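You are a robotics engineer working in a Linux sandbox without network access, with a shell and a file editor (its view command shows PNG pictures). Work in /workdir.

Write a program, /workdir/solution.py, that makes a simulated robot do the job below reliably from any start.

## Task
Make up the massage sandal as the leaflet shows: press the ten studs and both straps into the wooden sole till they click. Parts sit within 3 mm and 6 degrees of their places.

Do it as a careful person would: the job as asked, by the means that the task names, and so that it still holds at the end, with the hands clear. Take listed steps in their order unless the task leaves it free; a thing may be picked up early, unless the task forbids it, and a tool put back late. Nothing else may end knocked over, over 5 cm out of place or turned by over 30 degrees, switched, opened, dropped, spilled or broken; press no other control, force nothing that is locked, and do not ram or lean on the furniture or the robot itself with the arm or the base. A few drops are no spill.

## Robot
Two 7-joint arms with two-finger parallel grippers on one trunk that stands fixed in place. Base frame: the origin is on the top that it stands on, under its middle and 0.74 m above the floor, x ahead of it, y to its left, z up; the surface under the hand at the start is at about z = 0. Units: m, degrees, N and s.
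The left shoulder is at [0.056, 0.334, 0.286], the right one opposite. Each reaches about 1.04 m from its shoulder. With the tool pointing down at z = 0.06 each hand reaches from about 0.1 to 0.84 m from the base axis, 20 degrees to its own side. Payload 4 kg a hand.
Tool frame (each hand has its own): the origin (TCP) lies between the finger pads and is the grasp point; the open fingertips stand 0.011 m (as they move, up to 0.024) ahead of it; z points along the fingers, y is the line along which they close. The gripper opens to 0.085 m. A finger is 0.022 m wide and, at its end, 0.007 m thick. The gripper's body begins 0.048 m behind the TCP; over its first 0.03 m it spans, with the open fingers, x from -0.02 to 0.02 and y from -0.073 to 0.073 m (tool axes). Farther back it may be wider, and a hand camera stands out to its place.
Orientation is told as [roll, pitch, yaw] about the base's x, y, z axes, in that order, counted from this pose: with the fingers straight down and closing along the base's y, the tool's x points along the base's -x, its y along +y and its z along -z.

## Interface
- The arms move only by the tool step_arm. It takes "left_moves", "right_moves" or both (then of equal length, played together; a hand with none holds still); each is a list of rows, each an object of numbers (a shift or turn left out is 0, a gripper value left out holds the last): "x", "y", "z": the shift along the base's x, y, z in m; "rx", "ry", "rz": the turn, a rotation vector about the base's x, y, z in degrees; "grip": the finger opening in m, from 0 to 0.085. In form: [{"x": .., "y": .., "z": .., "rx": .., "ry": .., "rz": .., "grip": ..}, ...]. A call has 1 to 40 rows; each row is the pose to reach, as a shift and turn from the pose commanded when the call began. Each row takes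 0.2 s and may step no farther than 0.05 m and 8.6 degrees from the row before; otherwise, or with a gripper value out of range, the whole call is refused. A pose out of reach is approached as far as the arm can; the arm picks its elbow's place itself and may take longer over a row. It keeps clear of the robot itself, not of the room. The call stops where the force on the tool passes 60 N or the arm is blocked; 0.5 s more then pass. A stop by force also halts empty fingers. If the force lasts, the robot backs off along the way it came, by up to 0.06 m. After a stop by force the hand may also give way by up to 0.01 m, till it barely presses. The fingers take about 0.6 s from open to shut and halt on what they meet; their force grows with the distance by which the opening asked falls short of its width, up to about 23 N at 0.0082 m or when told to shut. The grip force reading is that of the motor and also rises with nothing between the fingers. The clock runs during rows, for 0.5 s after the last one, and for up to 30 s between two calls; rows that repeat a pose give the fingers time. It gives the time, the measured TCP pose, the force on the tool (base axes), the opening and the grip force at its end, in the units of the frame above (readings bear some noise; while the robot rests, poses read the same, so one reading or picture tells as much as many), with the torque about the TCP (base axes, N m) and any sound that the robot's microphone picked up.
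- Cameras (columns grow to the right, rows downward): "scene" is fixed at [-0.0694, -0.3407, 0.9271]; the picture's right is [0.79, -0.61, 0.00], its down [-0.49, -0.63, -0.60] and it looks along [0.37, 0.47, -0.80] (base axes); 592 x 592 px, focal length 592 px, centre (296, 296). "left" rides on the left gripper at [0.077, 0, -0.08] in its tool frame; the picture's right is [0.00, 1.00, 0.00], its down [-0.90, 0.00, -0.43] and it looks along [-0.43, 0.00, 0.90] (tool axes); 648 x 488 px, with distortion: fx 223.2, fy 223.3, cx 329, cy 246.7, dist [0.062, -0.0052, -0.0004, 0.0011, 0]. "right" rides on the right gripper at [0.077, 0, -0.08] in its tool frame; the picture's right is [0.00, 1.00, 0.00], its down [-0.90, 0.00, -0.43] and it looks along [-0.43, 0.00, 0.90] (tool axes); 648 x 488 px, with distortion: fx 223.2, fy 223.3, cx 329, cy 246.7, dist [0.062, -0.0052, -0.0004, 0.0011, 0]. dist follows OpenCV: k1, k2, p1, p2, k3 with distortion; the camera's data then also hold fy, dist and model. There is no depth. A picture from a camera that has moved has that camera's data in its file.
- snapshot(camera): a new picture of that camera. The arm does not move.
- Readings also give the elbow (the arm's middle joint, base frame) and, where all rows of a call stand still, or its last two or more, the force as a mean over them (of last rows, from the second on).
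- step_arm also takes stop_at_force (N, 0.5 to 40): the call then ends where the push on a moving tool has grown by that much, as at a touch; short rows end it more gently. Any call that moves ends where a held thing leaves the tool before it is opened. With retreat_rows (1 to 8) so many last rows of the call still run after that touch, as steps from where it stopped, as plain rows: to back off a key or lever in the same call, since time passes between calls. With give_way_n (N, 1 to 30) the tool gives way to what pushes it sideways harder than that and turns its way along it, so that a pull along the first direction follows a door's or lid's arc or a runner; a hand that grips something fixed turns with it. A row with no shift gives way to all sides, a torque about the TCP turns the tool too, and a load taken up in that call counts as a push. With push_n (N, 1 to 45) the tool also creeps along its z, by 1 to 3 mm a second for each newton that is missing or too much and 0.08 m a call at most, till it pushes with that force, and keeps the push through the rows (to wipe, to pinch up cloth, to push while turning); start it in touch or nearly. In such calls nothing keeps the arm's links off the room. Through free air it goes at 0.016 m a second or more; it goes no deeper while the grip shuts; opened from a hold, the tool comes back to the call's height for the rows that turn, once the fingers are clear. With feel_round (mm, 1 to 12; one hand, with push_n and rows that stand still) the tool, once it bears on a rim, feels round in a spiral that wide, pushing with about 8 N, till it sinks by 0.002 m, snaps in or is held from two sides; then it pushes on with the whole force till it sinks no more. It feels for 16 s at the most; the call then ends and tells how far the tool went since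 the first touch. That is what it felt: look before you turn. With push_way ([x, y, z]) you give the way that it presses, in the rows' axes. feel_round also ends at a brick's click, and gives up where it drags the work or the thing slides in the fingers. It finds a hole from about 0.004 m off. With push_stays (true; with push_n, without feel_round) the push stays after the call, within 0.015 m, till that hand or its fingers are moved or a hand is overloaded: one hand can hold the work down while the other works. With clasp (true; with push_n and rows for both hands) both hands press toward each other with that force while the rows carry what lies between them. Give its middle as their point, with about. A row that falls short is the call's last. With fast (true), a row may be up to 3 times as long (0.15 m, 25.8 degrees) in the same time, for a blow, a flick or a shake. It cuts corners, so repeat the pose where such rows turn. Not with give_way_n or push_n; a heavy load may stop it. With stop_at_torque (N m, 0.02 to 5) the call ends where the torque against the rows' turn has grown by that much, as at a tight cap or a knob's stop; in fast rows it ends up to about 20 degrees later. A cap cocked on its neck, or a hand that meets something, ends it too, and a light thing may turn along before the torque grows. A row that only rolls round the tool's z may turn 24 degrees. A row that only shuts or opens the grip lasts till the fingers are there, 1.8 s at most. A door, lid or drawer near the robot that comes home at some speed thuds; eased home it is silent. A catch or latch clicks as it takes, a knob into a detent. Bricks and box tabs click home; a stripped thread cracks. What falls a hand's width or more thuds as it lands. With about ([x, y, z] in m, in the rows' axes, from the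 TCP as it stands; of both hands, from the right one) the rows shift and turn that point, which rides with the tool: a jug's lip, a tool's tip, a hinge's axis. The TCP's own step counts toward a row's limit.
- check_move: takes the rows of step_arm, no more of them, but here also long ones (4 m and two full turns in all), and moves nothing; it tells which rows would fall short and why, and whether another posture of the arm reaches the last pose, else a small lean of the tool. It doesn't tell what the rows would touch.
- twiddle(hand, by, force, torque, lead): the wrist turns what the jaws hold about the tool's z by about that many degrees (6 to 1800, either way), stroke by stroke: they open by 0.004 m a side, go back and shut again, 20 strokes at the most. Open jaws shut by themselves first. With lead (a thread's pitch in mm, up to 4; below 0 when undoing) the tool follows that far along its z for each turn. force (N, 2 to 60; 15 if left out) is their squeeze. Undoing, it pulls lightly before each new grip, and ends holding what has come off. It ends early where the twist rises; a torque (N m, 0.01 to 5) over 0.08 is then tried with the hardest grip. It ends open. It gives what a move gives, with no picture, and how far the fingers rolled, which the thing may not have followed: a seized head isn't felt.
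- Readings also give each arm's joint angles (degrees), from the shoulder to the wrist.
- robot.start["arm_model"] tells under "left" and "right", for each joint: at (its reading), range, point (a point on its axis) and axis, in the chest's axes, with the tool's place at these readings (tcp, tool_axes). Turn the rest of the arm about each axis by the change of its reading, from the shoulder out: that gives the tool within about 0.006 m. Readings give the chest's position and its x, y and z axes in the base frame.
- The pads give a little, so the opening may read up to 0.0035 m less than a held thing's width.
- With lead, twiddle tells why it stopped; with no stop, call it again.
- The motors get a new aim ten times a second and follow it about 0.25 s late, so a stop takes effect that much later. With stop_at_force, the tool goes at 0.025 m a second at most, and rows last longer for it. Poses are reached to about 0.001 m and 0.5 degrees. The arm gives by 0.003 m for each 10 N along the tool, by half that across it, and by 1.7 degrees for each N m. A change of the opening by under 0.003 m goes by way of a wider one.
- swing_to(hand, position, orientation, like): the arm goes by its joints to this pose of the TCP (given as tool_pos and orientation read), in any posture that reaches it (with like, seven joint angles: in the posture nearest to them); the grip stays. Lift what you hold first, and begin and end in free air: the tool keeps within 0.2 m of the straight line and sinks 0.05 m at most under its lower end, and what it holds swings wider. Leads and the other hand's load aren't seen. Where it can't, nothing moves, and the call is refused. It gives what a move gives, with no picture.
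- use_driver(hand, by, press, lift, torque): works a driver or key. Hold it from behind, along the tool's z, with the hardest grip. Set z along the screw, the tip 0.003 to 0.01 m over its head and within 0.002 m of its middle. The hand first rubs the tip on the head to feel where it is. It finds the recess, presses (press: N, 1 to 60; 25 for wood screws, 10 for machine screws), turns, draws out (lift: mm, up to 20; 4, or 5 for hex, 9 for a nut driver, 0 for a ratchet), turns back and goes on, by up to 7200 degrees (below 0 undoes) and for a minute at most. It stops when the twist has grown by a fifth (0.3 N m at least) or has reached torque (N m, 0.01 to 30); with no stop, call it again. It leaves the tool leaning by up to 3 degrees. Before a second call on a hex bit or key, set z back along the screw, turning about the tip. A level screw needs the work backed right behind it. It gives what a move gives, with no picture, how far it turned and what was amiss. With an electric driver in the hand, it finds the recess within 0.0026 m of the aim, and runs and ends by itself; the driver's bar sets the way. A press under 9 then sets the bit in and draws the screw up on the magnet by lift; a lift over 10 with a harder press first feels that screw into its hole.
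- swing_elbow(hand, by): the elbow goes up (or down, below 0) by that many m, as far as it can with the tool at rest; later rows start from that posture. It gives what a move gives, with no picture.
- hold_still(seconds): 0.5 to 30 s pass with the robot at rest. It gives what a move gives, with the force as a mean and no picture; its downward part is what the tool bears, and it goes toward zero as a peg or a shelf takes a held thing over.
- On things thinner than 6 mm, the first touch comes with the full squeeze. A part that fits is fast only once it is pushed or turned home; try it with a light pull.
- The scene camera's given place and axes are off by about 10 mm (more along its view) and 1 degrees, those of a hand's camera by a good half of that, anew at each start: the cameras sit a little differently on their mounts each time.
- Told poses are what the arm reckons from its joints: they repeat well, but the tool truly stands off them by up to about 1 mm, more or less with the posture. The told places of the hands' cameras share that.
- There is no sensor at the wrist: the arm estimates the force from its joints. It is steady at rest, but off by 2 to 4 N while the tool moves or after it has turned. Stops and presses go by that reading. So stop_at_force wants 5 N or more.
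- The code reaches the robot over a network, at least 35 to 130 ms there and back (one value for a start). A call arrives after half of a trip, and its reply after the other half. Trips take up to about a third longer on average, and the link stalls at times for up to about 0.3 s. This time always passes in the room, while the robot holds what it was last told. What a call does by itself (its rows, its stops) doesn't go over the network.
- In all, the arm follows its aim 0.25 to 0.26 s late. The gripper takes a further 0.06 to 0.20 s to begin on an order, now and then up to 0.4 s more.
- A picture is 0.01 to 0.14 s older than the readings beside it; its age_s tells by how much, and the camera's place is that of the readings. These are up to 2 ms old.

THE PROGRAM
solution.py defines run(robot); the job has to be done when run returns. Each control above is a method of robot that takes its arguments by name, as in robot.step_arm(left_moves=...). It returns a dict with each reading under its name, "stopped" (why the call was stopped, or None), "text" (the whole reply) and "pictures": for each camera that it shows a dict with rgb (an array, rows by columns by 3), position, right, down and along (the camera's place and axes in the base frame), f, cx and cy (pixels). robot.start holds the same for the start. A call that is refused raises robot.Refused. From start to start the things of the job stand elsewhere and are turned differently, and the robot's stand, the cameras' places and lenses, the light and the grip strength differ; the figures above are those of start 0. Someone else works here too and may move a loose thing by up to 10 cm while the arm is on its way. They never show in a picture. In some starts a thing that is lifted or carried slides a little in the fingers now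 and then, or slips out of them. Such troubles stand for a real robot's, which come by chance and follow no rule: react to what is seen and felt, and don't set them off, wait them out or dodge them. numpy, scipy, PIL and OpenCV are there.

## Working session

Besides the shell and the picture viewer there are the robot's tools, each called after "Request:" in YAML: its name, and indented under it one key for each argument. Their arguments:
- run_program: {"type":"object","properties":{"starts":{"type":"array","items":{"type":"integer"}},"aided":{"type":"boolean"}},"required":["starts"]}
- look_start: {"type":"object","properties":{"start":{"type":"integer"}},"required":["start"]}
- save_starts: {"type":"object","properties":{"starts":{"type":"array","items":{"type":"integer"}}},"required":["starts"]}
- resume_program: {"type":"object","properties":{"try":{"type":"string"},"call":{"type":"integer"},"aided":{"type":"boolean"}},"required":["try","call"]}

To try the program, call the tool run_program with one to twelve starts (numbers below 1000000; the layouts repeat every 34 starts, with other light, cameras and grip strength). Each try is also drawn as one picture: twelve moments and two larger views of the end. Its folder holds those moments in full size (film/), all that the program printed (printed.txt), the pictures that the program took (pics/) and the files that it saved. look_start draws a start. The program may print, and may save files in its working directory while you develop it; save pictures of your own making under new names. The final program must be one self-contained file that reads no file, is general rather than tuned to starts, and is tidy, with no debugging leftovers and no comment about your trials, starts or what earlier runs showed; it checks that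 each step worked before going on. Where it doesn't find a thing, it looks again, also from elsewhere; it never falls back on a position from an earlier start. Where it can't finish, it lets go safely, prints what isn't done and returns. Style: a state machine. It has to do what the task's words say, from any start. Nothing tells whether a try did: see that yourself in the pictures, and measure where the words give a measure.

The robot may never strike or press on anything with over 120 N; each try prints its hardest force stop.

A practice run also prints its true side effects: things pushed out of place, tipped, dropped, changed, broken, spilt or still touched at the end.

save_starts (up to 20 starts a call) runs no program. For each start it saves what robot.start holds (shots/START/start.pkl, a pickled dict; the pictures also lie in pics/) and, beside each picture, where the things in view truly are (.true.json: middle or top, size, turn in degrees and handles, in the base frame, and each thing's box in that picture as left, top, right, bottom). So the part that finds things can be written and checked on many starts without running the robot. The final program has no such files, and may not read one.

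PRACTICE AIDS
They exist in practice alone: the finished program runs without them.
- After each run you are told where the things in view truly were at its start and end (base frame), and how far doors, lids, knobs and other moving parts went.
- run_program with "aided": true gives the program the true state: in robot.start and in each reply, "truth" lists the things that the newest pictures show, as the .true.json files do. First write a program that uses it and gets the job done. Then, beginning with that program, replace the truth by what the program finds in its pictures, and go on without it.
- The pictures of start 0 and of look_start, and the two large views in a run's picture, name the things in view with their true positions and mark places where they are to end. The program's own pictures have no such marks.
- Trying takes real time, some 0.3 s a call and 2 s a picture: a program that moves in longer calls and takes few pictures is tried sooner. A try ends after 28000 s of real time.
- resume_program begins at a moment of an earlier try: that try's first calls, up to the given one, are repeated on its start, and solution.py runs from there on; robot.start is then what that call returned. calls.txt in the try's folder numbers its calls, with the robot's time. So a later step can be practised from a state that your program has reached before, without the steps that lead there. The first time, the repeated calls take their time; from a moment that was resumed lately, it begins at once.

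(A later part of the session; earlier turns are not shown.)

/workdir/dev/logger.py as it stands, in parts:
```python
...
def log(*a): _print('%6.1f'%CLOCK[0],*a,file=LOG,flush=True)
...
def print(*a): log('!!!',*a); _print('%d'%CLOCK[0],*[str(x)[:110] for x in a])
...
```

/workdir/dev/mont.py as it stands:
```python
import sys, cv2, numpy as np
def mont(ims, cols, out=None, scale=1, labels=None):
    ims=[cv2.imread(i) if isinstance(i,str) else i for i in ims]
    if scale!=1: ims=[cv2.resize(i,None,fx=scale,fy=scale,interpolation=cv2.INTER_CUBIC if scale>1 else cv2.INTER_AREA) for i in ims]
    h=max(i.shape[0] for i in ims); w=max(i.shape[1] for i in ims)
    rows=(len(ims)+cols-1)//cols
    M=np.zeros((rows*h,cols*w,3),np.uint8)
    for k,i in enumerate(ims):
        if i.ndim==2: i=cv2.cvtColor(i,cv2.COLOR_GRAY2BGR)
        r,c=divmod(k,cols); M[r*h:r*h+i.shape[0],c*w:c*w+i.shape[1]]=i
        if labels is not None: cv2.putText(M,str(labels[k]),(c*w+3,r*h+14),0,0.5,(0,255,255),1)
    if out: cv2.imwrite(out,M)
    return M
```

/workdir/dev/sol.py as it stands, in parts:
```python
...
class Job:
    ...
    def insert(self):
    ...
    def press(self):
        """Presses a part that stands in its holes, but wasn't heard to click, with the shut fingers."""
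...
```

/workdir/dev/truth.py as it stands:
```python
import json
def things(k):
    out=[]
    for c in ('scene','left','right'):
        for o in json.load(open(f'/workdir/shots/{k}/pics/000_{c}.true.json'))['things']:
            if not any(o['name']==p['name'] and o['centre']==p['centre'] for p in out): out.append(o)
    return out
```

```bash
cd /workdir && for k in 15 17 19 30; do echo == $k; grep -n '!!!\|leant' runs/013_start$k/log.txt | cut -c1-190 | head -16; done
```

```text
== 15
447: 494.0 !!! INSPECT: the left arm found no free way
494: 573.5 !!! INSPECT: the left arm fell short on its way: stopped in row 13 (left hand): the arm was blocked (hand on something outside); the commanded pose is now the measured one
604: 713.6 !!! INSERT: the hand did not come away freely: None
851:1101.2 !!! The sandal is made up.
== 17
97: 155.8 !!! CARRY: the hand cannot get over the part's place
597: 668.5   #338 l 9 [553.2, 519.3, 77.0] err [-23.5, 43.7, -4.2] 11.2 F [0.5, -0.7, -1.4] gap 18.0 j3 28  ['the left wrist leant on something, up to 52 N', 'hardest press of base, trunk or
598: 668.5 !!! APPROACH: the left arm fell short on its way: stopped in row 8 (left hand): the arm was blocked (hand on something outside); the commanded pose is now the measured one
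602: 671.1   #341 l 5 [556.8, 552.5, 113.5] err [-16.1, 4.9, -21.4] 0.1 F [0.9, -1.0, -0.9] gap 18.0 j3 28  ['the left wrist leant on something, up to 39 N', 'hardest press of base, trunk or
603: 671.1 !!! RECOVER: the hand did not come away freely: stopped in row 4 (left hand): the arm was blocked (hand on something outside); the commanded pose is now the measured one
607: 673.5   #344 l 5 [567.8, 546.8, 132.8] err [-26.8, 10.8, -39.6] 0.1 F [1.2, -0.7, -1.4] gap 18.0 j3 28  ['the left wrist leant on something, up to 15 N', 'hardest press of base, trunk o
608: 673.5 !!! RECOVER: the hand did not come away freely: stopped in row 2 (left hand): the arm was blocked (hand on something outside); the commanded pose is now the measured one
612: 675.9   #347 l 5 [568.1, 547.1, 133.9] err [-29.8, 8.9, -38.1] 0.7 F [0.8, -1.3, -0.1] gap 18.0 j3 28  ['the left wrist leant on something, up to 55 N', 'hardest press of base, trunk or
613: 675.9 !!! RECOVER: the hand did not come away freely: stopped in row 2 (left hand): the arm was blocked (hand on something outside); the commanded pose is now the measured one
615: 676.6   #348 l 1 [538.3, 556.0, 95.8] err [0.0, -0.1, 0.0] 0.1 F [0.7, -1.3, -0.2] gap 18.0 j3 28  ['the left wrist leant on something, up to 10 N', 'hardest press of base, trunk or arm
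616: 677.4   #349 l 1 [538.3, 556.0, 95.8] err [0.0, -0.1, 0.0] 0.1 F [0.6, -1.2, -0.1] gap 18.0 j3 28  ['the left wrist leant on something, up to 10 N', 'hardest press of base, trunk or arm
617: 678.2   #350 l 5 [565.9, 545.6, 136.1] err [-29.4, 9.1, -39.3] 0.5 F [0.0, -1.9, 0.4] gap 18.0 j3 28  ['the left wrist leant on something, up to 50 N', 'hardest press of base, trunk or 
618: 678.2 !!! RECOVER: the hand did not come away freely: stopped in row 2 (left hand): the arm was blocked (hand on something outside); the commanded pose is now the measured one
620: 679.0   #351 l 1 [536.5, 554.7, 96.8] err [0.0, -0.1, -0.1] 0.1 F [-0.3, -1.8, 0.3] gap 18.0 j3 28  ['the left wrist leant on something, up to 8 N', 'hardest press of base, trunk or arm
622: 680.6   #353 l 5 [564.5, 544.5, 137.0] err [-30.3, 9.0, -39.0] 0.3 F [-0.6, -0.8, 0.4] gap 18.0 j3 28  ['the left wrist leant on something, up to 54 N', 'hardest press of base, trunk or
623: 680.6 !!! RECOVER: the hand did not come away freely: stopped in row 2 (left hand): the arm was blocked (hand on something outside); the commanded pose is now the measured one
== 19
470: 508.8 !!! INSPECT: the left arm found no free way
510: 585.1 !!! INSPECT: the left arm found no free way
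566: 681.7 !!! PICK: the black part is not in the fingers as it should be
609: 765.3 !!! INSPECT: the left arm found no free way
649: 910.0 !!! INSPECT: the left arm found no free way
691: 997.5 !!! INSPECT: the left arm found no free way
733:1085.2 !!! INSPECT: the left arm found no free way
761:1143.9 !!! Not done: these parts are not pressed in: black, brown.
== 30
348: 407.9 !!! APPROACH: the right arm fell short on its way: stopped in row 32 (right hand): the force on the tool passed its limit at 63 N (the readings are from after the stop); the comma
407: 496.3 !!! MAKE_PLAN: no grasp reaches the yellow part
538: 665.7 !!! MAKE_PLAN: no grasp reaches the yellow part
599: 763.6 !!! MAKE_PLAN: no grasp reaches the yellow part
660: 937.2 !!! MAKE_PLAN: no grasp reaches the yellow part
720:1037.5 !!! MAKE_PLAN: no grasp reaches the yellow part
770:1136.3 !!! Not done: these parts are not pressed in: blue, yellow, yellow, yellow, black, brown.
```

```bash
cd /workdir && cat > dev/lg.sh <<'E'
#!/bin/bash
# lg.sh run t0 t1 [width]
awk -v a=$2 -v b=$3 '$1+0>=a && $1+0<=b' /workdir/runs/$1/log.txt | sed -e "s/'hardest press[^']*',\? \?//; s/'stops so far[^']*',\? \?//; s/  */ /g; s/; the commanded.*//" | cut -c1-${4:-210}
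E
chmod +x dev/lg.sh; dev/lg.sh 013_start0 196 222; dev/lg.sh 013_start0 266 293 | grep -v '#\|pic'; echo; dev/lg.sh 013_start10 150 166
```

```text
 197.3 #81 r 26 [214.9, -598.7, 320.0] err [-0.2, 0.6, 0.3] 0.4 F [3.3, -2.1, 0.3] gap 27.7 j3 -108 
 200.1 #82 l 11 [475.7, 688.7, 82.0] err [0.2, -0.2, -0.4] 0.3 F [-0.6, -2.2, -1.2] gap 85.3 j3 26 
 200.1 pic 29 left inspect 
 202.6 #84 l 8 [340.7, 454.9, 82.0] err [-0.2, -0.2, 0.4] 0.3 F [1.1, -3.4, -1.6] gap 85.3 j3 26 
 202.6 pic 30 left inspect 
 202.6 likeness 0.91 2 
 202.6 part red [441.5, 552.2, 12.0] tilt 0 az 0 yaw 7 floor -0.0 TRUE d [0.5, -1.2, 0.0] 124.0 0
 202.6 == make_plan m22 2
 202.6 plan left c0.3 w20/33 a0 lean 0>0 IN cpu 0.5
 202.6 == approach m23 2
 205.4 #86 l 5 [441.5, 552.2, 86.1] err [0.4, 0.7, 0.2] 0.4 F [0.8, -2.3, -0.3] gap 32.8 j3 28 
 205.4 pic 31 left approach 
 205.4 likeness 0.93 1 
 205.4 part red [441.1, 551.9, 12.0] tilt 0 az 0 yaw 7 floor -0.0 TRUE d [0.9, -0.9, 0.0] 124.0 0
 205.4 == pick m24 2
 208.5 #88 l 4 [441.1, 551.9, 36.1] err [0.4, 0.5, 0.5] 0.4 F [0.6, -2.0, 0.1] gap 32.8 j3 25 stop_a=10 
 209.6 #89 l 1 [441.1, 551.9, 36.1] err [0.6, 0.3, 0.4] 0.4 F [0.2, -1.8, -0.3] gap 19.4 j3 25 
 211.2 #90 l 5 [441.1, 551.9, 86.1] err [-0.0, 0.3, 0.5] 0.4 F [-0.3, -0.9, 0.5] gap 19.4 j3 28 
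 211.2 == carry m25 2
 213.8 #91 l 19 [380.8, 101.4, 104.1] err [96.3, 205.3, -8.2] 69.7 F [1.4, -2.2, -0.8] gap 0.0 j3 9 ['stopped in row 11 (left hand): the held thing left the tool
 213.8 !!! CARRY: the left arm fell short on its way: stopped in row 11 (left hand): the held thing left the tool
 213.8 == recover m26 2
 214.6 #92 l 1 [477.1, 306.7, 95.9] err [0.7, 2.6, -0.9] 0.4 F [1.1, -1.3, -0.1] gap 0.0 j3 10 
 215.5 #93 l 1 [477.8, 309.3, 95.0] err [-0.2, 0.3, 0.1] 0.1 F [1.3, -1.2, -0.2] gap 7.9 j3 10 
 217.0 #94 l 5 [477.8, 309.1, 145.0] err [0.3, 0.4, 0.3] 0.1 F [0.2, -0.9, -0.7] gap 7.9 j3 10 
 220.2 #95 l 13 [214.9, 598.3, 320.0] err [0.2, 0.1, 0.1] 0.1 F [1.2, -1.8, -0.9] gap 7.9 j3 35 
 220.2 == survey m27 2
 292.1 likeness 0.90 3 
 292.1 part red [432.4, 183.5, 10.0] tilt 90 az 158 yaw 158 floor -0.0 TRUE d [-0.4, -0.5, 0.0] 68.0 90
 292.1 == make_plan m31 2
 292.1 !!! MAKE_PLAN: no grasp reaches the red part
 292.1 == recover m32 2

 150.4 #59 l 5 [157.3, 98.3, 103.7] err [-0.2, -0.5, 1.1] 0.0 F [-0.1, 0.3, 0.2] gap 27.6 j3 -24 
 150.4 == confirm m11 0
 150.4 pic 23 left confirm 
 150.4 sole 23 ([252.3, 97.2], -5.3, 8, 1) TRUE d [0.7, -0.2, 0.0] -5.0 0
 150.4 seated TRUE d [0.7, 0.7, -0.0] 65.0 0
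 150.4 == choose m12 0
 150.4 == inspect m13 1
 152.8 #61 l 6 [360.5, 142.1, 82.0] err [0.6, 0.5, 0.6] 0.2 F [2.4, -0.7, -1.0] gap 27.6 j3 -7 
 152.8 pic 24 left inspect 
 155.5 #63 l 8 [360.5, 412.1, 82.0] err [0.0, -0.3, 0.8] 0.2 F [1.1, 0.2, 0.6] gap 27.6 j3 -9 
 155.5 pic 25 left inspect 
 155.5 likeness 0.84 2 
 155.5 part red [400.2, 277.1, 12.0] tilt 0 az 0 yaw -3 floor 0.0 TRUE d [0.8, 1.9, 0.0] -82.0 0
 155.5 == make_plan m14 1
 155.5 plan left c0.4 w20/33 a0 lean 0>0 IN cpu 0.9
 155.5 == approach m15 1
 158.6 #65 l 5 [400.2, 277.1, 86.1] err [0.4, -0.5, 0.5] 0.3 F [3.3, 1.8, -0.4] gap 33.6 j3 -12 
 158.6 pic 26 left approach 
 158.6 likeness 0.94 1 
 158.6 part red [400.1, 278.0, 12.0] tilt 0 az 0 yaw -3 floor 0.0 TRUE d [0.9, 1.0, 0.0] -82.0 0
 158.6 == pick m16 1
 161.8 #67 l 4 [400.1, 278.0, 36.1] err [0.0, -0.0, 1.1] 0.3 F [-1.8, -1.1, 0.4] gap 33.6 j3 -9 stop_a=10 
 162.8 #68 l 2 [400.1, 278.0, 36.1] err [-0.1, -0.6, -0.3] 0.4 F [-1.5, -2.7, -0.4] gap 33.6 j3 -9 
 163.8 #69 l 1 [400.1, 278.0, 36.1] err [-0.2, -0.5, -0.4] 0.4 F [-1.5, -2.8, -0.5] gap 0.0 j3 -9 
 163.8 !!! PICK: the red part is not in the fingers as it should be
 163.8 == recover m17 1
 164.6 #70 l 1 [399.9, 277.5, 35.7] err [0.1, -0.1, 0.0] 0.0 F [-1.5, -3.0, -0.5] gap 0.0 j3 -9 
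 165.6 #71 l 1 [399.9, 277.5, 35.7] err [0.1, -0.1, 0.0] 0.0 F [-1.5, -2.9, -0.5] gap 8.1 j3 -9 
```

```bash
cd /workdir && dev/lg.sh 013_start10 305 320; echo; dev/lg.sh 013_start10 660 700 | grep -v pic; echo; dev/lg.sh 013_start3 550 570
```

```text
 305.7 #137 l 1 [538.3, 608.7, 25.6] err [0.7, 0.2, -0.4] 0.3 F [0.9, -3.6, 2.3] gap 19.5 j3 -44 
 306.5 #138 l 1 [538.3, 608.7, 25.1] err [0.7, 0.2, 0.2] 0.3 F [1.0, -3.4, 2.3] gap 19.5 j3 -44 
 307.3 #139 l 1 [538.3, 608.7, 24.6] err [0.5, 0.2, -0.3] 0.3 F [0.7, -2.7, 2.7] gap 19.5 j3 -44 
 308.1 #140 l 1 [538.3, 608.7, 24.1] err [0.5, 0.2, 0.3] 0.3 F [0.8, -2.9, 2.7] gap 19.5 j3 -44 
 308.9 #141 l 1 [538.3, 608.7, 23.6] err [0.6, 0.3, 0.6] 0.3 F [0.6, -2.2, 4.7] gap 19.5 j3 -44 
 309.7 #142 l 1 [538.3, 608.7, 23.1] err [0.6, 0.3, 1.1] 0.3 F [0.8, -2.3, 5.4] gap 19.5 j3 -44 
 310.5 #143 l 1 [538.9, 609.0, 24.2] err [0.0, 0.0, 0.1] 0.0 F [1.1, -2.3, 3.5] gap 19.5 j3 -44 
 311.7 #144 l 1 [538.9, 609.0, 24.2] err [-0.1, 0.0, 0.0] 0.0 F [0.8, -2.5, 1.8] gap 27.6 j3 -44 
 313.2 #145 l 5 [521.6, 638.5, 60.6] err [0.2, 0.2, 0.1] 0.0 F [0.1, 0.0, 0.9] gap 27.6 j3 -45 
 313.2 == choose m34 2
 313.2 == inspect m35 2
 316.2 #146 l 9 [683.6, 631.8, 79.8] err [-51.6, 16.9, -12.5] 5.3 F [-2.7, 1.6, 3.2] gap 27.6 j3 -29 ['stopped in row 9 (left hand): the arm was blocked (hand on something outside)
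 316.2 !!! INSPECT: the left arm fell short on its way: stopped in row 9 (left hand): the arm was blocked (hand on something outside)
 316.2 == recover m36 2
 317.0 #147 l 1 [632.0, 648.7, 67.3] err [-2.2, -0.5, -1.3] 1.7 F [-0.4, -0.2, 2.0] gap 27.6 j3 -28 []
 317.8 #148 l 1 [629.8, 648.2, 66.0] err [-0.2, 0.0, -0.1] 0.0 F [-0.5, -0.3, 2.3] gap 27.6 j3 -28 []
 319.4 #149 l 5 [632.7, 650.7, 115.9] err [-2.3, 1.0, -2.2] 0.0 F [-4.4, 0.7, -0.9] gap 27.3 j3 -28 []

 661.3 #321 r 31 [161.2, -470.9, 200.9] err [-0.1, 1.0, 0.3] 0.1 F [3.8, 0.7, 0.2] gap 22.5 j3 -120 []
 661.3 likeness 0.90 3 
 661.3 part black [175.1, -247.7, 27.5] tilt 0 az 0 yaw 110 floor 0.0 TRUE d [0.9, -0.3, 0.5] -159.0 0
 661.3 == make_plan m105 10
 661.3 plan left c13.3 w8/21 a45 lean 45>45 [526.8, 456.6, 28.3] cpu 0.5
 661.3 == approach m106 10
 664.6 #323 r 6 [215.0, -598.6, 320.0] err [0.3, 0.6, -0.1] 0.3 F [3.9, -1.0, -0.8] gap 22.5 j3 -100 []
 672.5 #324 l 36 [249.8, -266.2, 62.4] err [-0.0, 0.0, 0.3] 0.4 F [0.1, 1.5, -1.6] gap 21.6 j3 -17 []
 672.5 likeness 0.92 1 
 672.5 part black [176.0, -248.6, 27.5] tilt 0 az 0 yaw 110 floor 0.0 TRUE d [0.0, 0.6, 0.5] -159.0 0
 675.7 #326 l 3 [217.5, -279.1, 27.1] err [-0.5, -0.4, 0.0] 0.4 F [1.0, 0.3, 1.1] gap 21.6 j3 -18 stop_a=10 []
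 676.9 #327 l 1 [217.5, -279.1, 27.1] err [-0.5, -0.4, 0.0] 0.4 F [0.6, 0.1, 0.5] gap 9.3 j3 -18 []
 678.5 #328 l 5 [217.5, -279.1, 77.1] err [-0.1, -0.3, 0.6] 0.4 F [0.2, -0.8, -1.1] gap 9.3 j3 -18 []
 678.5 == set_down m108 10
 683.0 #329 l 36 [526.8, 456.6, 78.3] err [3.3, -436.5, 197.9] 37.8 F [0.2, -3.2, 1.4] gap 9.3 j3 -11 ['the left forearm leant on something, up to 31 N', 'stopped in row 19 (left hand): the arm was blocked
 683.0 !!! SET_DOWN: the left arm fell short on its way: stopped in row 19 (left hand): the arm was blocked
 683.0 == recover m109 10
 683.8 #330 l 1 [530.1, 20.1, 276.2] err [0.0, 0.1, -0.2] 0.1 F [0.8, -3.0, 1.6] gap 9.3 j3 -11 []
 683.8 == set_down m110 10
 685.1 #331 l 18 [526.8, 456.6, 78.3] err [11.5, -412.4, 200.2] 36.0 F [2.4, -2.9, -1.1] gap 9.3 j3 -11 ['the left forearm leant on something, up to 76 N', 'stopped in row 3 (left hand): the force on the tool p
 685.1 !!! SET_DOWN: the left arm fell short on its way: stopped in row 3 (left hand): the force on the tool passed its limit at 60 N (the readings are from after the stop)
 685.1 == recover m111 10
 685.9 #332 l 1 [538.3, 44.2, 278.5] err [0.6, 0.1, -0.8] 0.3 F [1.7, -3.5, -0.2] gap 9.3 j3 -11 ['the left forearm leant on something, up to 7 N', ]
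 685.9 == set_down m112 10
 687.3 #333 l 18 [526.8, 456.6, 78.3] err [21.8, -377.1, 198.8] 33.2 F [0.0, -2.8, 2.3] gap 9.3 j3 -11 ['the left wrist leant on something, up to 77 N', 'stopped in row 3 (left hand): the force on the tool pass
 687.3 !!! SET_DOWN: the left arm fell short on its way: stopped in row 3 (left hand): the force on the tool passed its limit at 60 N (the readings are from after the stop)
 687.3 == recover m113 10
 688.0 #334 l 1 [548.6, 79.5, 277.1] err [0.5, -0.6, -0.1] 0.2 F [2.2, -3.6, 0.3] gap 9.3 j3 -11 ['the left wrist leant on something, up to 12 N', ]
 688.0 == set_down m114 10
 689.3 #335 l 17 [526.8, 456.6, 78.3] err [25.7, -357.8, 198.5] 31.9 F [-0.4, -0.3, 0.3] gap 9.3 j3 -10 ['the left wrist leant on something, up to 34 N', 'stopped in row 2 (left hand): the arm was blocked
 689.3 !!! SET_DOWN: the left arm fell short on its way: stopped in row 2 (left hand): the arm was blocked
 689.3 == recover m115 10
 690.1 #336 l 1 [552.5, 98.8, 276.8] err [-0.1, -2.4, 0.4] 0.5 F [-0.1, -4.7, 0.4] gap 9.3 j3 -10 ['the left wrist leant on something, up to 19 N', ]
 690.1 == set_down m116 10
 691.5 #337 l 16 [526.8, 456.6, 78.3] err [34.2, -323.7, 198.7] 29.2 F [2.1, -2.7, 0.5] gap 9.3 j3 -10 ['the left wrist leant on something, up to 46 N', 'stopped in row 3 (left hand): the arm was blocked
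 691.5 !!! SET_DOWN: the left arm fell short on its way: stopped in row 3 (left hand): the arm was blocked
 691.5 == recover m117 10
 692.3 #338 l 1 [561.0, 132.9, 277.0] err [-0.2, 0.0, 0.0] 0.1 F [2.0, -2.8, 0.6] gap 9.3 j3 -10 ['the left wrist leant on something, up to 16 N', ]
 692.3 == set_down m118 10
 696.2 #339 l 15 [526.8, 456.6, 78.3] err [1.1, 0.8, 0.2] 0.3 F [1.6, -5.0, -1.1] gap 9.3 j3 -3 ['the left wrist leant on something, up to 18 N', ]
 698.9 #340 l 3 [526.8, 456.6, 31.3] err [1.1, 0.7, 0.5] 0.2 F [-2.0, -0.5, -0.4] gap 9.3 j3 -2 stop_a=10 []
 699.7 #341 l 1 [526.8, 456.6, 30.8] err [1.3, 0.6, 0.1] 0.2 F [-2.0, -0.3, -0.4] gap 9.3 j3 -2 []

 550.6 #267 l 1 [550.3, 548.8, 24.7] err [0.1, 0.4, 0.7] 0.1 F [-0.6, 0.8, 2.3] gap 13.6 j3 -66 
 551.4 #268 l 1 [550.3, 548.8, 24.2] err [0.1, 0.4, 1.2] 0.1 F [-0.7, 0.8, 2.7] gap 13.6 j3 -66 
 552.2 #269 l 1 [550.3, 548.8, 23.7] err [0.2, 0.4, 1.7] 0.2 F [-1.1, 0.8, 4.3] gap 13.6 j3 -66 
 553.1 #270 l 1 [550.5, 549.2, 25.4] err [-0.1, 0.0, 0.1] 0.1 F [0.0, 1.0, 0.8] gap 13.6 j3 -66 
 554.6 #271 l 1 [550.5, 549.2, 25.4] err [-0.1, 0.0, 0.0] 0.2 F [0.0, 1.0, -0.5] gap 22.0 j3 -66 
 556.4 #272 l 5 [533.4, 578.8, 61.8] err [-0.3, -0.0, -0.1] 0.2 F [0.6, 0.7, -1.2] gap 22.0 j3 -68 
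 556.4 == choose m88 9
 556.4 == inspect m89 9
 558.7 #273 l 8 [425.1, 571.9, 82.6] err [0.3, 0.7, -0.0] 0.3 F [2.7, 0.2, 1.1] gap 22.0 j3 -58 
 558.7 pic 72 left inspect 
 561.9 #275 l 10 [695.1, 571.9, 82.6] err [-64.8, 13.9, 9.5] 4.2 F [1.3, -0.7, 1.7] gap 21.6 j3 -55 ['stopped in row 10 (left hand): the arm was blocked (hand on something outside)
 561.9 !!! INSPECT: the left arm fell short on its way: stopped in row 10 (left hand): the arm was blocked (hand on something outside)
 561.9 == recover m90 9
 562.7 #276 l 1 [630.3, 585.8, 92.1] err [-1.8, 3.2, -1.2] 1.7 F [-0.3, 1.2, 2.7] gap 22.0 j3 -54 []
 563.5 #277 l 1 [628.5, 589.0, 90.9] err [0.0, 0.0, 0.0] 0.0 F [0.0, 1.1, 2.6] gap 22.0 j3 -54 []
 566.0 #278 l 5 [633.5, 589.5, 140.6] err [-19.8, 0.8, -11.3] 1.1 F [3.2, 1.1, 0.7] gap 22.0 j3 -54 ['the left wrist leant on something, up to 69 N', 'stopped in row 5 (left hand): the arm was blocked (hand on 
 566.0 !!! RECOVER: the hand did not come away freely: stopped in row 5 (left hand): the arm was blocked (hand on something outside)
 566.0 == recover m91 9
 566.9 #279 l 1 [613.7, 590.3, 129.3] err [0.1, 0.0, 0.0] 0.1 F [3.4, 0.9, 1.0] gap 22.0 j3 -54 []
 567.7 #280 l 1 [613.7, 590.3, 129.3] err [0.0, 0.0, 0.1] 0.1 F [3.2, 0.9, 1.0] gap 22.0 j3 -54 []
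```

```bash
cd /workdir && python - <<'E'
import glob,cv2,numpy as np
import sys; sys.path.insert(0,'dev')
from mont import mont
import re
def pic(k,i):
    fs=sorted(f for f in glob.glob(f'runs/013_start{k}/pics/*.png') if '/000_' not in f); return cv2.imread(fs[i-1])
def last_inspect(k,t):
    L=[l for l in open(f'runs/013_start{k}/log.txt') if ' pic ' in l and float(l.split()[0])<=t]
    return [int(l.split()[2]) for l in L[-3:]]
ims=[]
for k,t in ((0,292.2),(24,470.9),(30,496.4)):
    I=last_inspect(k,t); print(k,I); ims+=[pic(k,i) for i in I[:2]]
cv2.imwrite('v/a.png',np.vstack([np.hstack(ims[i:i+2]) for i in (0,2,4)]))
E
for a in "24 470.7 470.9" "30 496.2 496.4"; do dev/lg.sh 013_start$a | grep part; done
```

```text
0 [42, 43, 44]
24 [64, 65, 66]
30 [66, 67, 68]
 470.8 part yellow [257.7, 55.5, 7.0] tilt 90 az -87 yaw -87 floor 0.0 TRUE d [-1.7, 0.5, 0.0] 3.0 90
 470.8 !!! MAKE_PLAN: no grasp reaches the yellow part
 496.3 part yellow [320.5, 206.7, 7.0] tilt 90 az -120 yaw -120 floor 0.0 TRUE d [0.5, 0.3, 0.0] -30.0 90
 496.3 !!! MAKE_PLAN: no grasp reaches the yellow part
```

View /workdir/v/a.png

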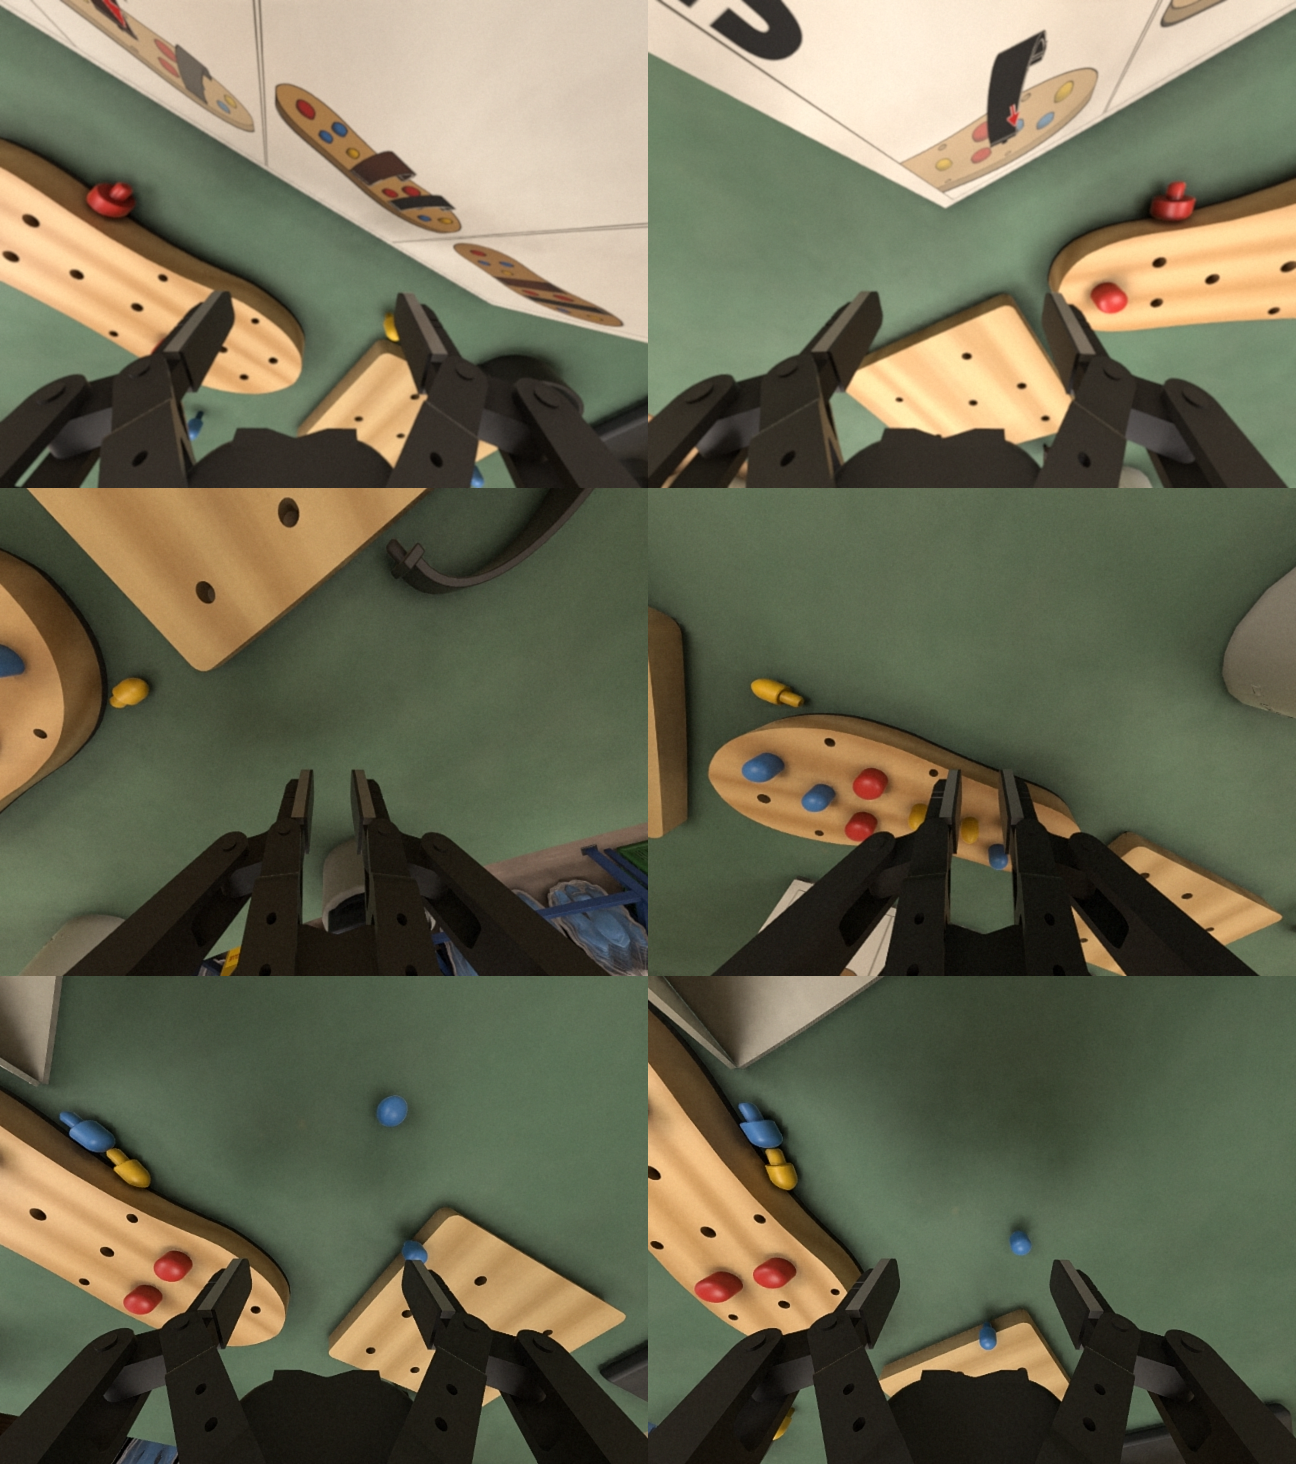

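```bash
cd /workdir && dev/lg.sh 013_start30 390 412 | grep -v 'pic\|likeness'; echo; dev/lg.sh 013_start29 345 376| grep -v 'pic\|likeness'; echo; dev/lg.sh 013_start29 465 476| grep -v 'pic\|likeness';  grep '!!!' runs/013_start29/log.txt | tail -n +6 | cut -c1-120
```

```text
 390.8 #203 l 5 [324.4, 227.1, 99.0] err [0.1, 0.2, 0.3] 0.0 F [-0.5, 1.4, 0.0] gap 24.7 j3 2 
 390.8 == confirm m53 3
 390.8 sole 50 ([280.0, 192.3], -109.3, 10, 4) TRUE d [-0.0, 0.7, 0.0] -109.0 0
 390.8 seated TRUE d [0.3, -0.6, -0.5] -18.0 0
 390.8 == choose m54 3
 390.8 == inspect m55 4
 393.5 #205 l 9 [320.5, 128.0, 82.5] err [0.3, -0.1, 0.1] 0.2 F [-4.6, 2.0, 0.6] gap 24.7 j3 4 
 395.9 #207 l 7 [382.7, 360.1, 82.5] err [-0.3, -0.0, -0.1] 0.1 F [-2.4, 0.9, 1.5] gap 24.7 j3 10 
 395.9 part blue [422.2, 224.3, 12.5] tilt 0 az 0 yaw 2 floor 0.0 TRUE d [0.8, -0.3, -0.5] 136.0 0
 395.9 == make_plan m56 4
 395.9 plan right c1.3 w16/29 a0 lean 0>0 IN cpu 1.2
 395.9 == approach m57 4
 400.7 #209 l 12 [215.0, 598.4, 320.0] err [-1.0, -0.2, -0.2] 0.2 F [-3.8, 2.1, 0.9] gap 24.7 j3 20 
 407.9 #210 r 36 [422.2, 224.3, 86.2] err [28.9, -14.3, 157.7] 8.5 F [-3.4, 1.8, 4.0] gap 34.1 j3 -74 ['stopped in row 32 (right hand): the force on the tool passed its limit at 63 N (the readings are from afte
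 407.9 !!! APPROACH: the right arm fell short on its way: stopped in row 32 (right hand): the force on the tool passed its limit at 63 N (the readings are from after the stop)
 407.9 == recover m58 4
 408.7 #211 r 1 [451.1, 210.0, 243.9] err [4.8, -4.2, -4.7] 0.8 F [0.2, 1.5, -0.3] gap 31.2 j3 -73 []
 409.4 #212 r 1 [455.9, 205.8, 239.2] err [0.1, -0.3, -0.3] 0.1 F [0.2, 1.8, 0.0] gap 31.2 j3 -73 []

 346.6 #169 r 3 [281.7, 248.5, 69.2] err [-0.1, -0.1, -0.1] 0.2 F [1.7, -1.1, 1.0] gap 16.0 j3 -41 stop_a=10 
 349.2 #170 r 3 [281.7, 248.5, 69.2] err [-0.3, 0.1, -14.8] 0.2 F [1.8, -0.1, 1.7] gap 16.0 j3 -40 push_n=15 feel_r=4 ['the right tool went since the first touch: [-0.0002, -0.0003, -0.0009]', 'heard: snap', 's
 350.0 #171 r 1 [281.4, 248.6, 54.4] err [0.0, 0.0, 0.0] 0.0 F [1.4, 0.1, 0.8] gap 16.0 j3 -40 
 351.0 #172 r 1 [281.4, 248.6, 54.4] err [0.0, 0.0, -0.1] 0.0 F [1.7, 0.2, 0.8] gap 23.6 j3 -40 
 352.6 #173 r 5 [281.2, 248.5, 104.4] err [-0.2, -0.0, 0.4] 0.1 F [-0.1, -1.0, 0.9] gap 23.6 j3 -41 
 352.6 == confirm m52 4
 352.6 sole 49 ([299.6, 176.0], -90.2, 11, 5) TRUE d [1.4, 1.0, 0.0] -90.0 0
 352.6 seated TRUE d [1.5, 0.7, -0.5] 97.0 0
 352.6 == choose m53 4
 352.6 == inspect m54 5
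 356.2 #175 r 13 [431.4, -144.9, 76.4] err [-0.2, -0.6, -0.0] 0.2 F [1.3, 0.0, 1.5] gap 23.6 j3 -23 
 359.4 #177 r 11 [703.1, -72.1, 76.4] err [-16.3, 3.6, 0.4] 1.6 F [-41.5, -5.1, -4.4] gap 20.9 j3 -13 
 359.4 !!! INSPECT: the right arm fell short on its way: None
 359.4 == recover m55 5
 360.2 #178 r 1 [686.8, -68.5, 76.8] err [0.0, 0.0, -0.1] 0.0 F [-42.1, -5.3, -3.5] gap 20.9 j3 -13 
 361.8 #179 r 1 [686.8, -68.5, 76.8] err [0.1, -0.2, -0.1] 0.2 F [-42.1, -3.4, -4.1] gap 20.9 j3 -13 
 364.9 #180 r 5 [685.5, -68.7, 126.8] err [-1.8, -0.0, -42.6] 2.6 F [-1.1, -1.7, 1.7] gap 21.3 j3 -12 ['stopped in row 5 (right hand): the arm was blocked (hand on something outside)
 364.9 !!! RECOVER: the hand did not come away freely: stopped in row 5 (right hand): the arm was blocked (hand on something outside)
 364.9 == recover m56 5
 365.6 #181 r 1 [683.7, -68.7, 84.2] err [0.0, -1.7, -2.6] 0.7 F [-15.0, -5.8, 1.7] gap 20.1 j3 -12 []
 366.4 #182 r 1 [683.7, -70.4, 81.6] err [0.3, 0.1, -0.2] 0.2 F [-14.7, -6.0, 1.8] gap 19.8 j3 -12 []
 368.0 #183 r 5 [684.9, -69.7, 131.6] err [-3.2, 1.4, -13.7] 2.1 F [-14.4, -2.5, -6.7] gap 18.2 j3 -12 []
 368.0 !!! RECOVER: the hand did not come away freely: None
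 368.0 == recover m57 5
 368.8 #184 r 1 [681.7, -68.3, 117.9] err [0.0, 0.4, 0.5] 0.1 F [-14.5, -2.1, -6.7] gap 18.2 j3 -12 []
 370.2 #185 r 1 [681.7, -68.3, 117.9] err [-0.3, 1.1, 5.9] 0.6 F [-17.6, -2.9, -5.4] gap 21.3 j3 -12 []
 372.0 #186 r 27 [215.0, -598.7, 320.0] err [472.4, 393.3, -132.7] 97.4 F [-0.9, -1.6, 1.7] gap 18.6 j3 -16 ['stopped in row 6 (right hand): the force on the tool passed its limit at 60 N (the readings are from
 372.0 !!! RECOVER: the right arm fell short on its way: stopped in row 6 (right hand): the force on the tool passed its limit at 60 N (the readings are from after the stop)
 372.0 == recover m58 5
 372.8 #187 r 1 [687.4, -205.4, 187.3] err [-0.3, 2.1, -0.8] 1.0 F [-4.7, -1.3, -2.0] gap 18.6 j3 -17 []
 373.5 #188 r 1 [687.1, -203.3, 186.5] err [0.5, -0.4, 1.2] 0.2 F [-3.3, -0.6, -0.3] gap 18.2 j3 -17 []

 465.3 #226 l 5 [300.5, 102.7, 104.3] err [0.3, -0.0, 0.7] 0.1 F [1.1, -0.1, 0.8] gap 23.6 j3 6 []
 465.3 == confirm m68 5
 465.3 sole 65 ([300.8, 176.3], -90.1, 9, 3) TRUE d [0.2, 0.7, 0.0] -90.0 0
 465.3 seated TRUE d [-0.1, -0.0, -0.5] -146.0 0
 465.3 == choose m69 5
 465.3 == inspect m70 6
 467.7 #228 l 7 [427.4, -81.9, 78.0] err [-0.4, -0.0, 0.8] 0.4 F [0.1, 0.4, -0.6] gap 23.6 j3 3 []
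 472.1 #230 l 17 [427.4, -148.5, 78.0] err [0.2, -0.1, 0.8] 0.2 F [0.0, 0.8, 0.3] gap 23.6 j3 -28 []
 474.6 #232 l 7 [639.0, -75.7, 78.0] err [0.5, 0.2, 0.8] 0.3 F [1.3, 0.0, 0.2] gap 23.6 j3 -31 []
 474.6 part blue [564.2, -114.2, 8.0] tilt 90 az -60 yaw -60 floor 0.0 TRUE d [0.8, 0.2, 0.0] 30.0 90
 474.6 == make_plan m71 6
 474.6 plan right c11.9 w16/29 a35 lean 55>35 [552.8, -103.2, 30.1] cpu 0.4
 474.6 == approach m72 6
 474.6 !!! APPROACH: the left arm found no free way
 474.6 == recover m73 6
 548.9 !!! INSPECT: the right arm fell short on its way: None
 553.0 !!! RECOVER: the hand did not come away freely: stopped in row 5 (right hand): the arm was blocked (hand on somet
 558.6 !!! RECOVER: the hand did not come away freely: None
 652.5 !!! APPROACH: the right arm fell short on its way: stopped in row 17 (right hand): the arm was blocked (forearm o
 745.7 !!! APPROACH: the right arm fell short on its way: stopped in row 17 (right hand): the force on the tool passed i
```

```bash
cd /workdir && dev/lg.sh 013_start4 160 174 | grep -v 'pic\|likeness'; echo; dev/lg.sh 013_start4 603 611| grep -v 'pic\|likeness'; dev/lg.sh 013_start4 704 712| grep -v 'pic\|likeness';echo; dev/lg.sh 013_start15 709 714| grep -v 'pic\|likeness'; echo; grep 'found red\|sole ' runs/013_start11/log.txt | head -40 | tail -5; python - <<'E'
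import sys; sys.path.insert(0,'/workdir/dev')
from truth import things
for o in things(11):
    if 'red' in o['name'] or 'sole' in o['name']: print(o['name'],o['centre'],o['yaw'],o['tilt'])
E
```

```text
 165.0 #49 r 34 [172.1, 243.0, 85.1] err [-0.6, -1.0, -0.2] 0.5 F [3.4, -2.2, -2.8] gap 33.6 j3 -48 
 165.0 part red [160.9, 234.4, 12.0] tilt 0 az 0 yaw -4 floor 0.0 TRUE d [0.1, -0.4, 0.0] 178.0 0
 168.1 #51 r 4 [161.2, 234.7, 36.8] err [-0.4, -0.6, 0.5] 0.5 F [0.9, -0.1, -0.6] gap 33.6 j3 -48 stop_a=10 
 169.1 #52 r 2 [161.2, 234.7, 36.8] err [-0.3, -0.5, -0.3] 0.3 F [0.8, 0.2, -0.9] gap 33.6 j3 -48 
 170.2 #53 r 1 [161.2, 234.7, 36.8] err [0.3, -0.1, -0.6] 0.5 F [0.1, 1.2, -0.2] gap 20.0 j3 -48 
 171.8 #54 r 5 [161.2, 234.7, 86.8] err [-0.4, -0.6, -0.1] 0.5 F [-0.3, 0.2, -0.2] gap 20.0 j3 -49 
 171.8 == carry m9 0
 171.8 !!! CARRY: the right arm found no free way
 171.8 == recover m10 0
 172.6 #55 r 1 [160.8, 234.1, 86.7] err [0.1, 0.0, -0.3] 0.0 F [-0.6, -0.3, 0.0] gap 20.0 j3 -49 
 172.6 == set_down m11 0

 603.6 #277 r 20 [236.7, -138.6, 97.5] err [-0.4, 0.6, 0.5] 0.2 F [-1.5, 1.5, 1.6] gap 21.5 j3 -41 
 611.0 #279 r 32 [270.0, -196.2, 97.5] err [-0.3, 0.7, 0.6] 0.3 F [1.4, 0.5, 0.1] gap 21.5 j3 25 
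 611.0 !!! INSPECT: the right arm found no free way
 611.0 == recover m96 10
 705.8 #314 r 28 [215.1, -598.4, 320.0] err [-0.1, 0.3, 0.6] 0.1 F [2.2, 1.9, -0.4] gap 85.3 j3 59 
 705.8 == survey m102 10
 709.6 #315 r 16 [413.0, -193.0, 320.0] err [0.1, 0.7, 0.1] 0.5 F [1.6, -0.9, -0.6] gap 85.3 j3 104 
 712.0 #317 r 7 [393.0, 27.0, 320.0] err [19.3, -63.1, 2.7] 0.1 F [0.3, -0.3, 1.1] gap 85.3 j3 94 ['right hand out of reach, approached as far as the arm can: row 5 (row 5: joint 1 at its end (1 is at the shoul
 712.0 !!! SURVEY: the right arm fell short on its way: None
 712.0 == recover m103 10

 709.8 #362 r 3 [313.1, 219.1, 54.5] err [0.0, 0.1, -0.1] 0.1 F [-2.1, -7.7, 22.9] gap 13.9 j3 -58 push_n=25 []
 710.6 #363 r 1 [313.1, 219.2, 54.4] err [0.0, 0.0, 0.0] 0.0 F [-0.4, -3.8, 13.4] gap 13.9 j3 -58 []
 712.0 #364 r 1 [313.1, 219.2, 54.4] err [-0.4, -0.1, 0.0] 0.1 F [1.0, 1.1, 0.3] gap 21.6 j3 -57 []
 713.6 #365 r 5 [316.7, 231.6, 102.7] err [-0.4, -0.4, -8.2] 0.0 F [0.7, 0.9, -0.8] gap 21.6 j3 -57 []
 713.6 !!! INSERT: the hand did not come away freely: None
 713.6 == recover m101 7

 570.5    sole 82 ([265.9, 125.0], -90.3, 8, 0) TRUE d [1.1, 1.0, 0.0] -90.0 0
 570.5    found red [350.2, 97.0, 12.0] tilt 0 az 0 yaw 5 floor 0.0
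 570.5    found red [123.8, -118.0, 9.3] tilt 55 az 8 yaw 8 floor 0.0
 637.6    sole 93 ([266.0, 126.3], -90.4, 7, 1) TRUE d [1.0, -0.3, 0.0] -90.0 0
 637.6    found red [350.4, 97.0, 12.0] tilt 0 az 0 yaw 10 floor 0.0
wooden sole [0.268, 0.13, 0.014] -90.0 0
red massage stud [0.125, -0.118, 0.009] -89.0 55
red massage stud [0.096, 0.132, 0.012] -12.0 0
red massage stud [0.351, 0.097, 0.012] -143.0 0
```

```bash
cd /workdir && dev/lg.sh 013_start11 0 180 | grep -v 'pic\|likeness\|#' | tail -32 | cut -c1-150; dev/lg.sh 013_start15 695 710| grep -v 'pic\|likeness'; grep boards runs/013_start30/log.txt | head -2| cut -c1-300;  grep boards runs/013_start29/log.txt | head -2| cut -c1-300; python - <<'E'
import sys; sys.path.insert(0,'/workdir/dev')
from truth import things
for k in (30,29):
  for o in things(k):
    if 'leaf' in o['name']: print(o['name'],o['centre'],o['yaw'],o['tilt'])
E
```

```text
 117.3 sole 15 ([268.0, 129.5], -90.5, 14, 0) TRUE d [-0.0, 0.5, 0.0] -90.0 0
 117.3 found red [95.4, 131.7, 12.0] tilt 0 az 0 yaw 7 floor 0.0
 117.3 found red [350.5, 97.0, 12.0] tilt 0 az 0 yaw 4 floor 0.0
 117.3 found red [124.1, -118.1, 9.3] tilt 55 az 10 yaw 10 floor 0.0
 117.3 found blue [128.4, 30.2, 12.5] tilt 0 az 0 yaw 1 floor 0.0
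 117.3 found blue [372.1, 273.6, 12.5] tilt 0 az 0 yaw 0 floor 0.0
 117.3 found blue [253.1, -327.6, 12.5] tilt 0 az 0 yaw 5 floor 0.0
 117.3 found blue [134.1, 89.2, 12.5] tilt 0 az 0 yaw -8 floor 0.0
 117.3 found yellow [391.5, 200.6, 13.7] tilt 0 az 0 yaw 14 floor 0.0
 117.3 found yellow [169.4, 249.8, 13.7] tilt 0 az 0 yaw -4 floor 0.0
 117.3 found yellow [346.3, 50.7, 13.8] tilt 0 az 0 yaw -20 floor 0.0
 117.3 found black [178.1, -48.2, 27.5] tilt 0 az 0 yaw 7 floor -0.0
 117.3 found brown [404.8, 399.7, 35.2] tilt 0 az 0 yaw 87 floor 0.0
 117.3 boards [[272.0, 404.9, 9.0], [281.0, -158.6, 9.0]] tall [([522.6, 46.5, 132.0], [428.0, 336.0, 14.0]), ([571.1, 47.1, 65.0], [420.0, 97.0, 130.
 117.3 == choose m4 None
 117.3 == inspect m5 0
 141.4 part red [96.4, 132.1, 12.0] tilt 0 az 0 yaw -4 floor 0.0 TRUE d [-0.4, -0.1, 0.0] -12.0 0
 141.4 == make_plan m6 0
 141.4 plan left c2.9 w20/33 a15 lean 15>15 IN cpu 0.8
 141.4 == approach m7 0
 148.4 part red [95.9, 132.0, 12.0] tilt 0 az 0 yaw -4 floor 0.0 TRUE d [0.1, -0.0, 0.0] -12.0 0
 155.3 == carry m9 0
 157.8 sole 22 ([267.2, 129.4], -90.6, 12, 0) TRUE d [0.8, 0.6, 0.0] -90.0 0
 157.8 held, in tool axes [0.3, 0.5, -1.1] (52.0, 0) yaw -1
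 157.8 == insert m10 0
 175.3 == confirm m11 0
 175.3 sole 23 ([266.2, 125.4], -90.7, 13, 1) TRUE d [0.8, 0.6, 0.0] -90.0 0
 175.3 seated TRUE d [0.2, 0.2, -0.0] 52.0 0
 175.3 == choose m12 0
 175.3 == press m13 0
 176.9 !!! PRESS: the hand cannot get over the part's place
 176.9 == recover m14 0
 695.5 #352 r 4 [174.3, 281.7, 36.9] err [1.4, -0.7, -0.3] 0.5 F [0.5, 1.0, 1.4] gap 27.2 j3 -58 stop_a=10 []
 696.5 #353 r 2 [174.3, 281.7, 36.9] err [-1.1, 0.3, 0.5] 0.1 F [0.7, 1.5, 1.2] gap 27.2 j3 -58 []
 697.4 #354 r 2 [174.3, 281.7, 36.9] err [0.5, -0.2, 0.2] 0.1 F [0.6, 1.2, 0.7] gap 27.2 j3 -58 []
 698.6 #355 r 1 [174.3, 281.7, 36.9] err [0.2, -0.5, -0.3] 0.2 F [0.1, 1.0, 0.5] gap 13.9 j3 -58 []
 700.2 #356 r 5 [174.3, 281.7, 86.9] err [0.4, -0.0, -0.5] 0.2 F [0.9, -0.5, 0.4] gap 13.9 j3 -60 []
 700.2 == carry m99 7
 702.4 #357 r 8 [314.2, 220.1, 104.9] err [1.0, -0.5, 0.1] 0.6 F [0.1, 0.0, 1.6] gap 13.9 j3 -60 []
 702.4 sole 95 ([317.7, 179.1], -90.6, 11, 4) TRUE d [0.3, 0.9, 0.0] -90.0 0
 702.4 held, in tool axes [1.5, -0.7, -1.7] (-173.0, 0) yaw 74
 702.4 == insert m100 7
 705.0 #359 r 3 [313.0, 220.0, 69.9] err [0.2, -0.2, 0.1] 0.4 F [0.0, 1.2, 0.4] gap 13.9 j3 -59 stop_a=10 []
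 707.8 #360 r 3 [313.0, 220.0, 69.9] err [0.1, -0.9, -15.4] 0.4 F [0.6, 0.8, 1.9] gap 13.9 j3 -58 push_n=15 feel_r=4 ['the right tool went since the first touch: [0.0, -0.0005, -0.0008]', 'stopped in row 3 (rig
 708.6 #361 r 1 [313.1, 219.1, 54.5] err [0.0, 0.0, 0.0] 0.0 F [1.1, 0.6, 1.2] gap 13.9 j3 -58 []
 709.8 #362 r 3 [313.1, 219.1, 54.5] err [0.0, 0.1, -0.1] 0.1 F [-2.1, -7.7, 22.9] gap 13.9 j3 -58 push_n=25 []
 117.2    boards [[324.0, -93.1, 9.0], [323.2, 455.8, 9.0]] tall [([606.6, 147.8, 132.0], [428.0, 336.0, 14.0]), ([654.5, 140.3, 65.0], [420.0, 97.0, 130.0]), ([482.0, -332.0, 7.5], [130.0, 270.0, 15.0]), ([482.0, -332.0, 82.5], [96.0, 260.0, 165.0])] cpu 14.1
 463.8    boards [[264.5, 492.4, 9.0], [324.0, -93.8, 9.0]] tall [([458.0, 464.4, 132.0], [428.0, 336.0, 14.0]), ([506.4, 461.4, 65.0], [420.0, 97.0, 130.0]), ([480.0, -330.0, 7.5], [266.0, 126.0, 15.0]), ([480.0, -330.0, 82.5], [256.0, 92.0, 165.0])] cpu 11.4
 116.5    boards [[318.2, -92.3, 9.0], [323.4, 454.6, 9.0]] tall [([592.2, 223.1, 132.0], [428.0, 336.0, 14.0]), ([640.6, 219.2, 65.0], [420.0, 97.0, 130.0]), ([482.0, -334.0, 7.5], [270.0, 126.0, 15.0]), ([482.0, -334.0, 82.5], [260.0, 92.0, 165.0])] cpu 15.8
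 427.0    boards [[318.6, -92.0, 9.0], [323.4, 454.4, 9.0]] tall [([591.7, 223.8, 132.0], [428.0, 336.0, 14.0]), ([640.1, 220.0, 65.0], [420.0, 97.0, 130.0]), ([480.0, -334.0, 7.5], [266.0, 126.0, 15.0]), ([480.0, -334.0, 82.5], [256.0, 92.0, 165.0])] cpu 10.8
sandal leaflet [0.603, 0.147, 0.133] -99.0 0
sandal leaflet [0.588, 0.225, 0.133] -95.0 0
```

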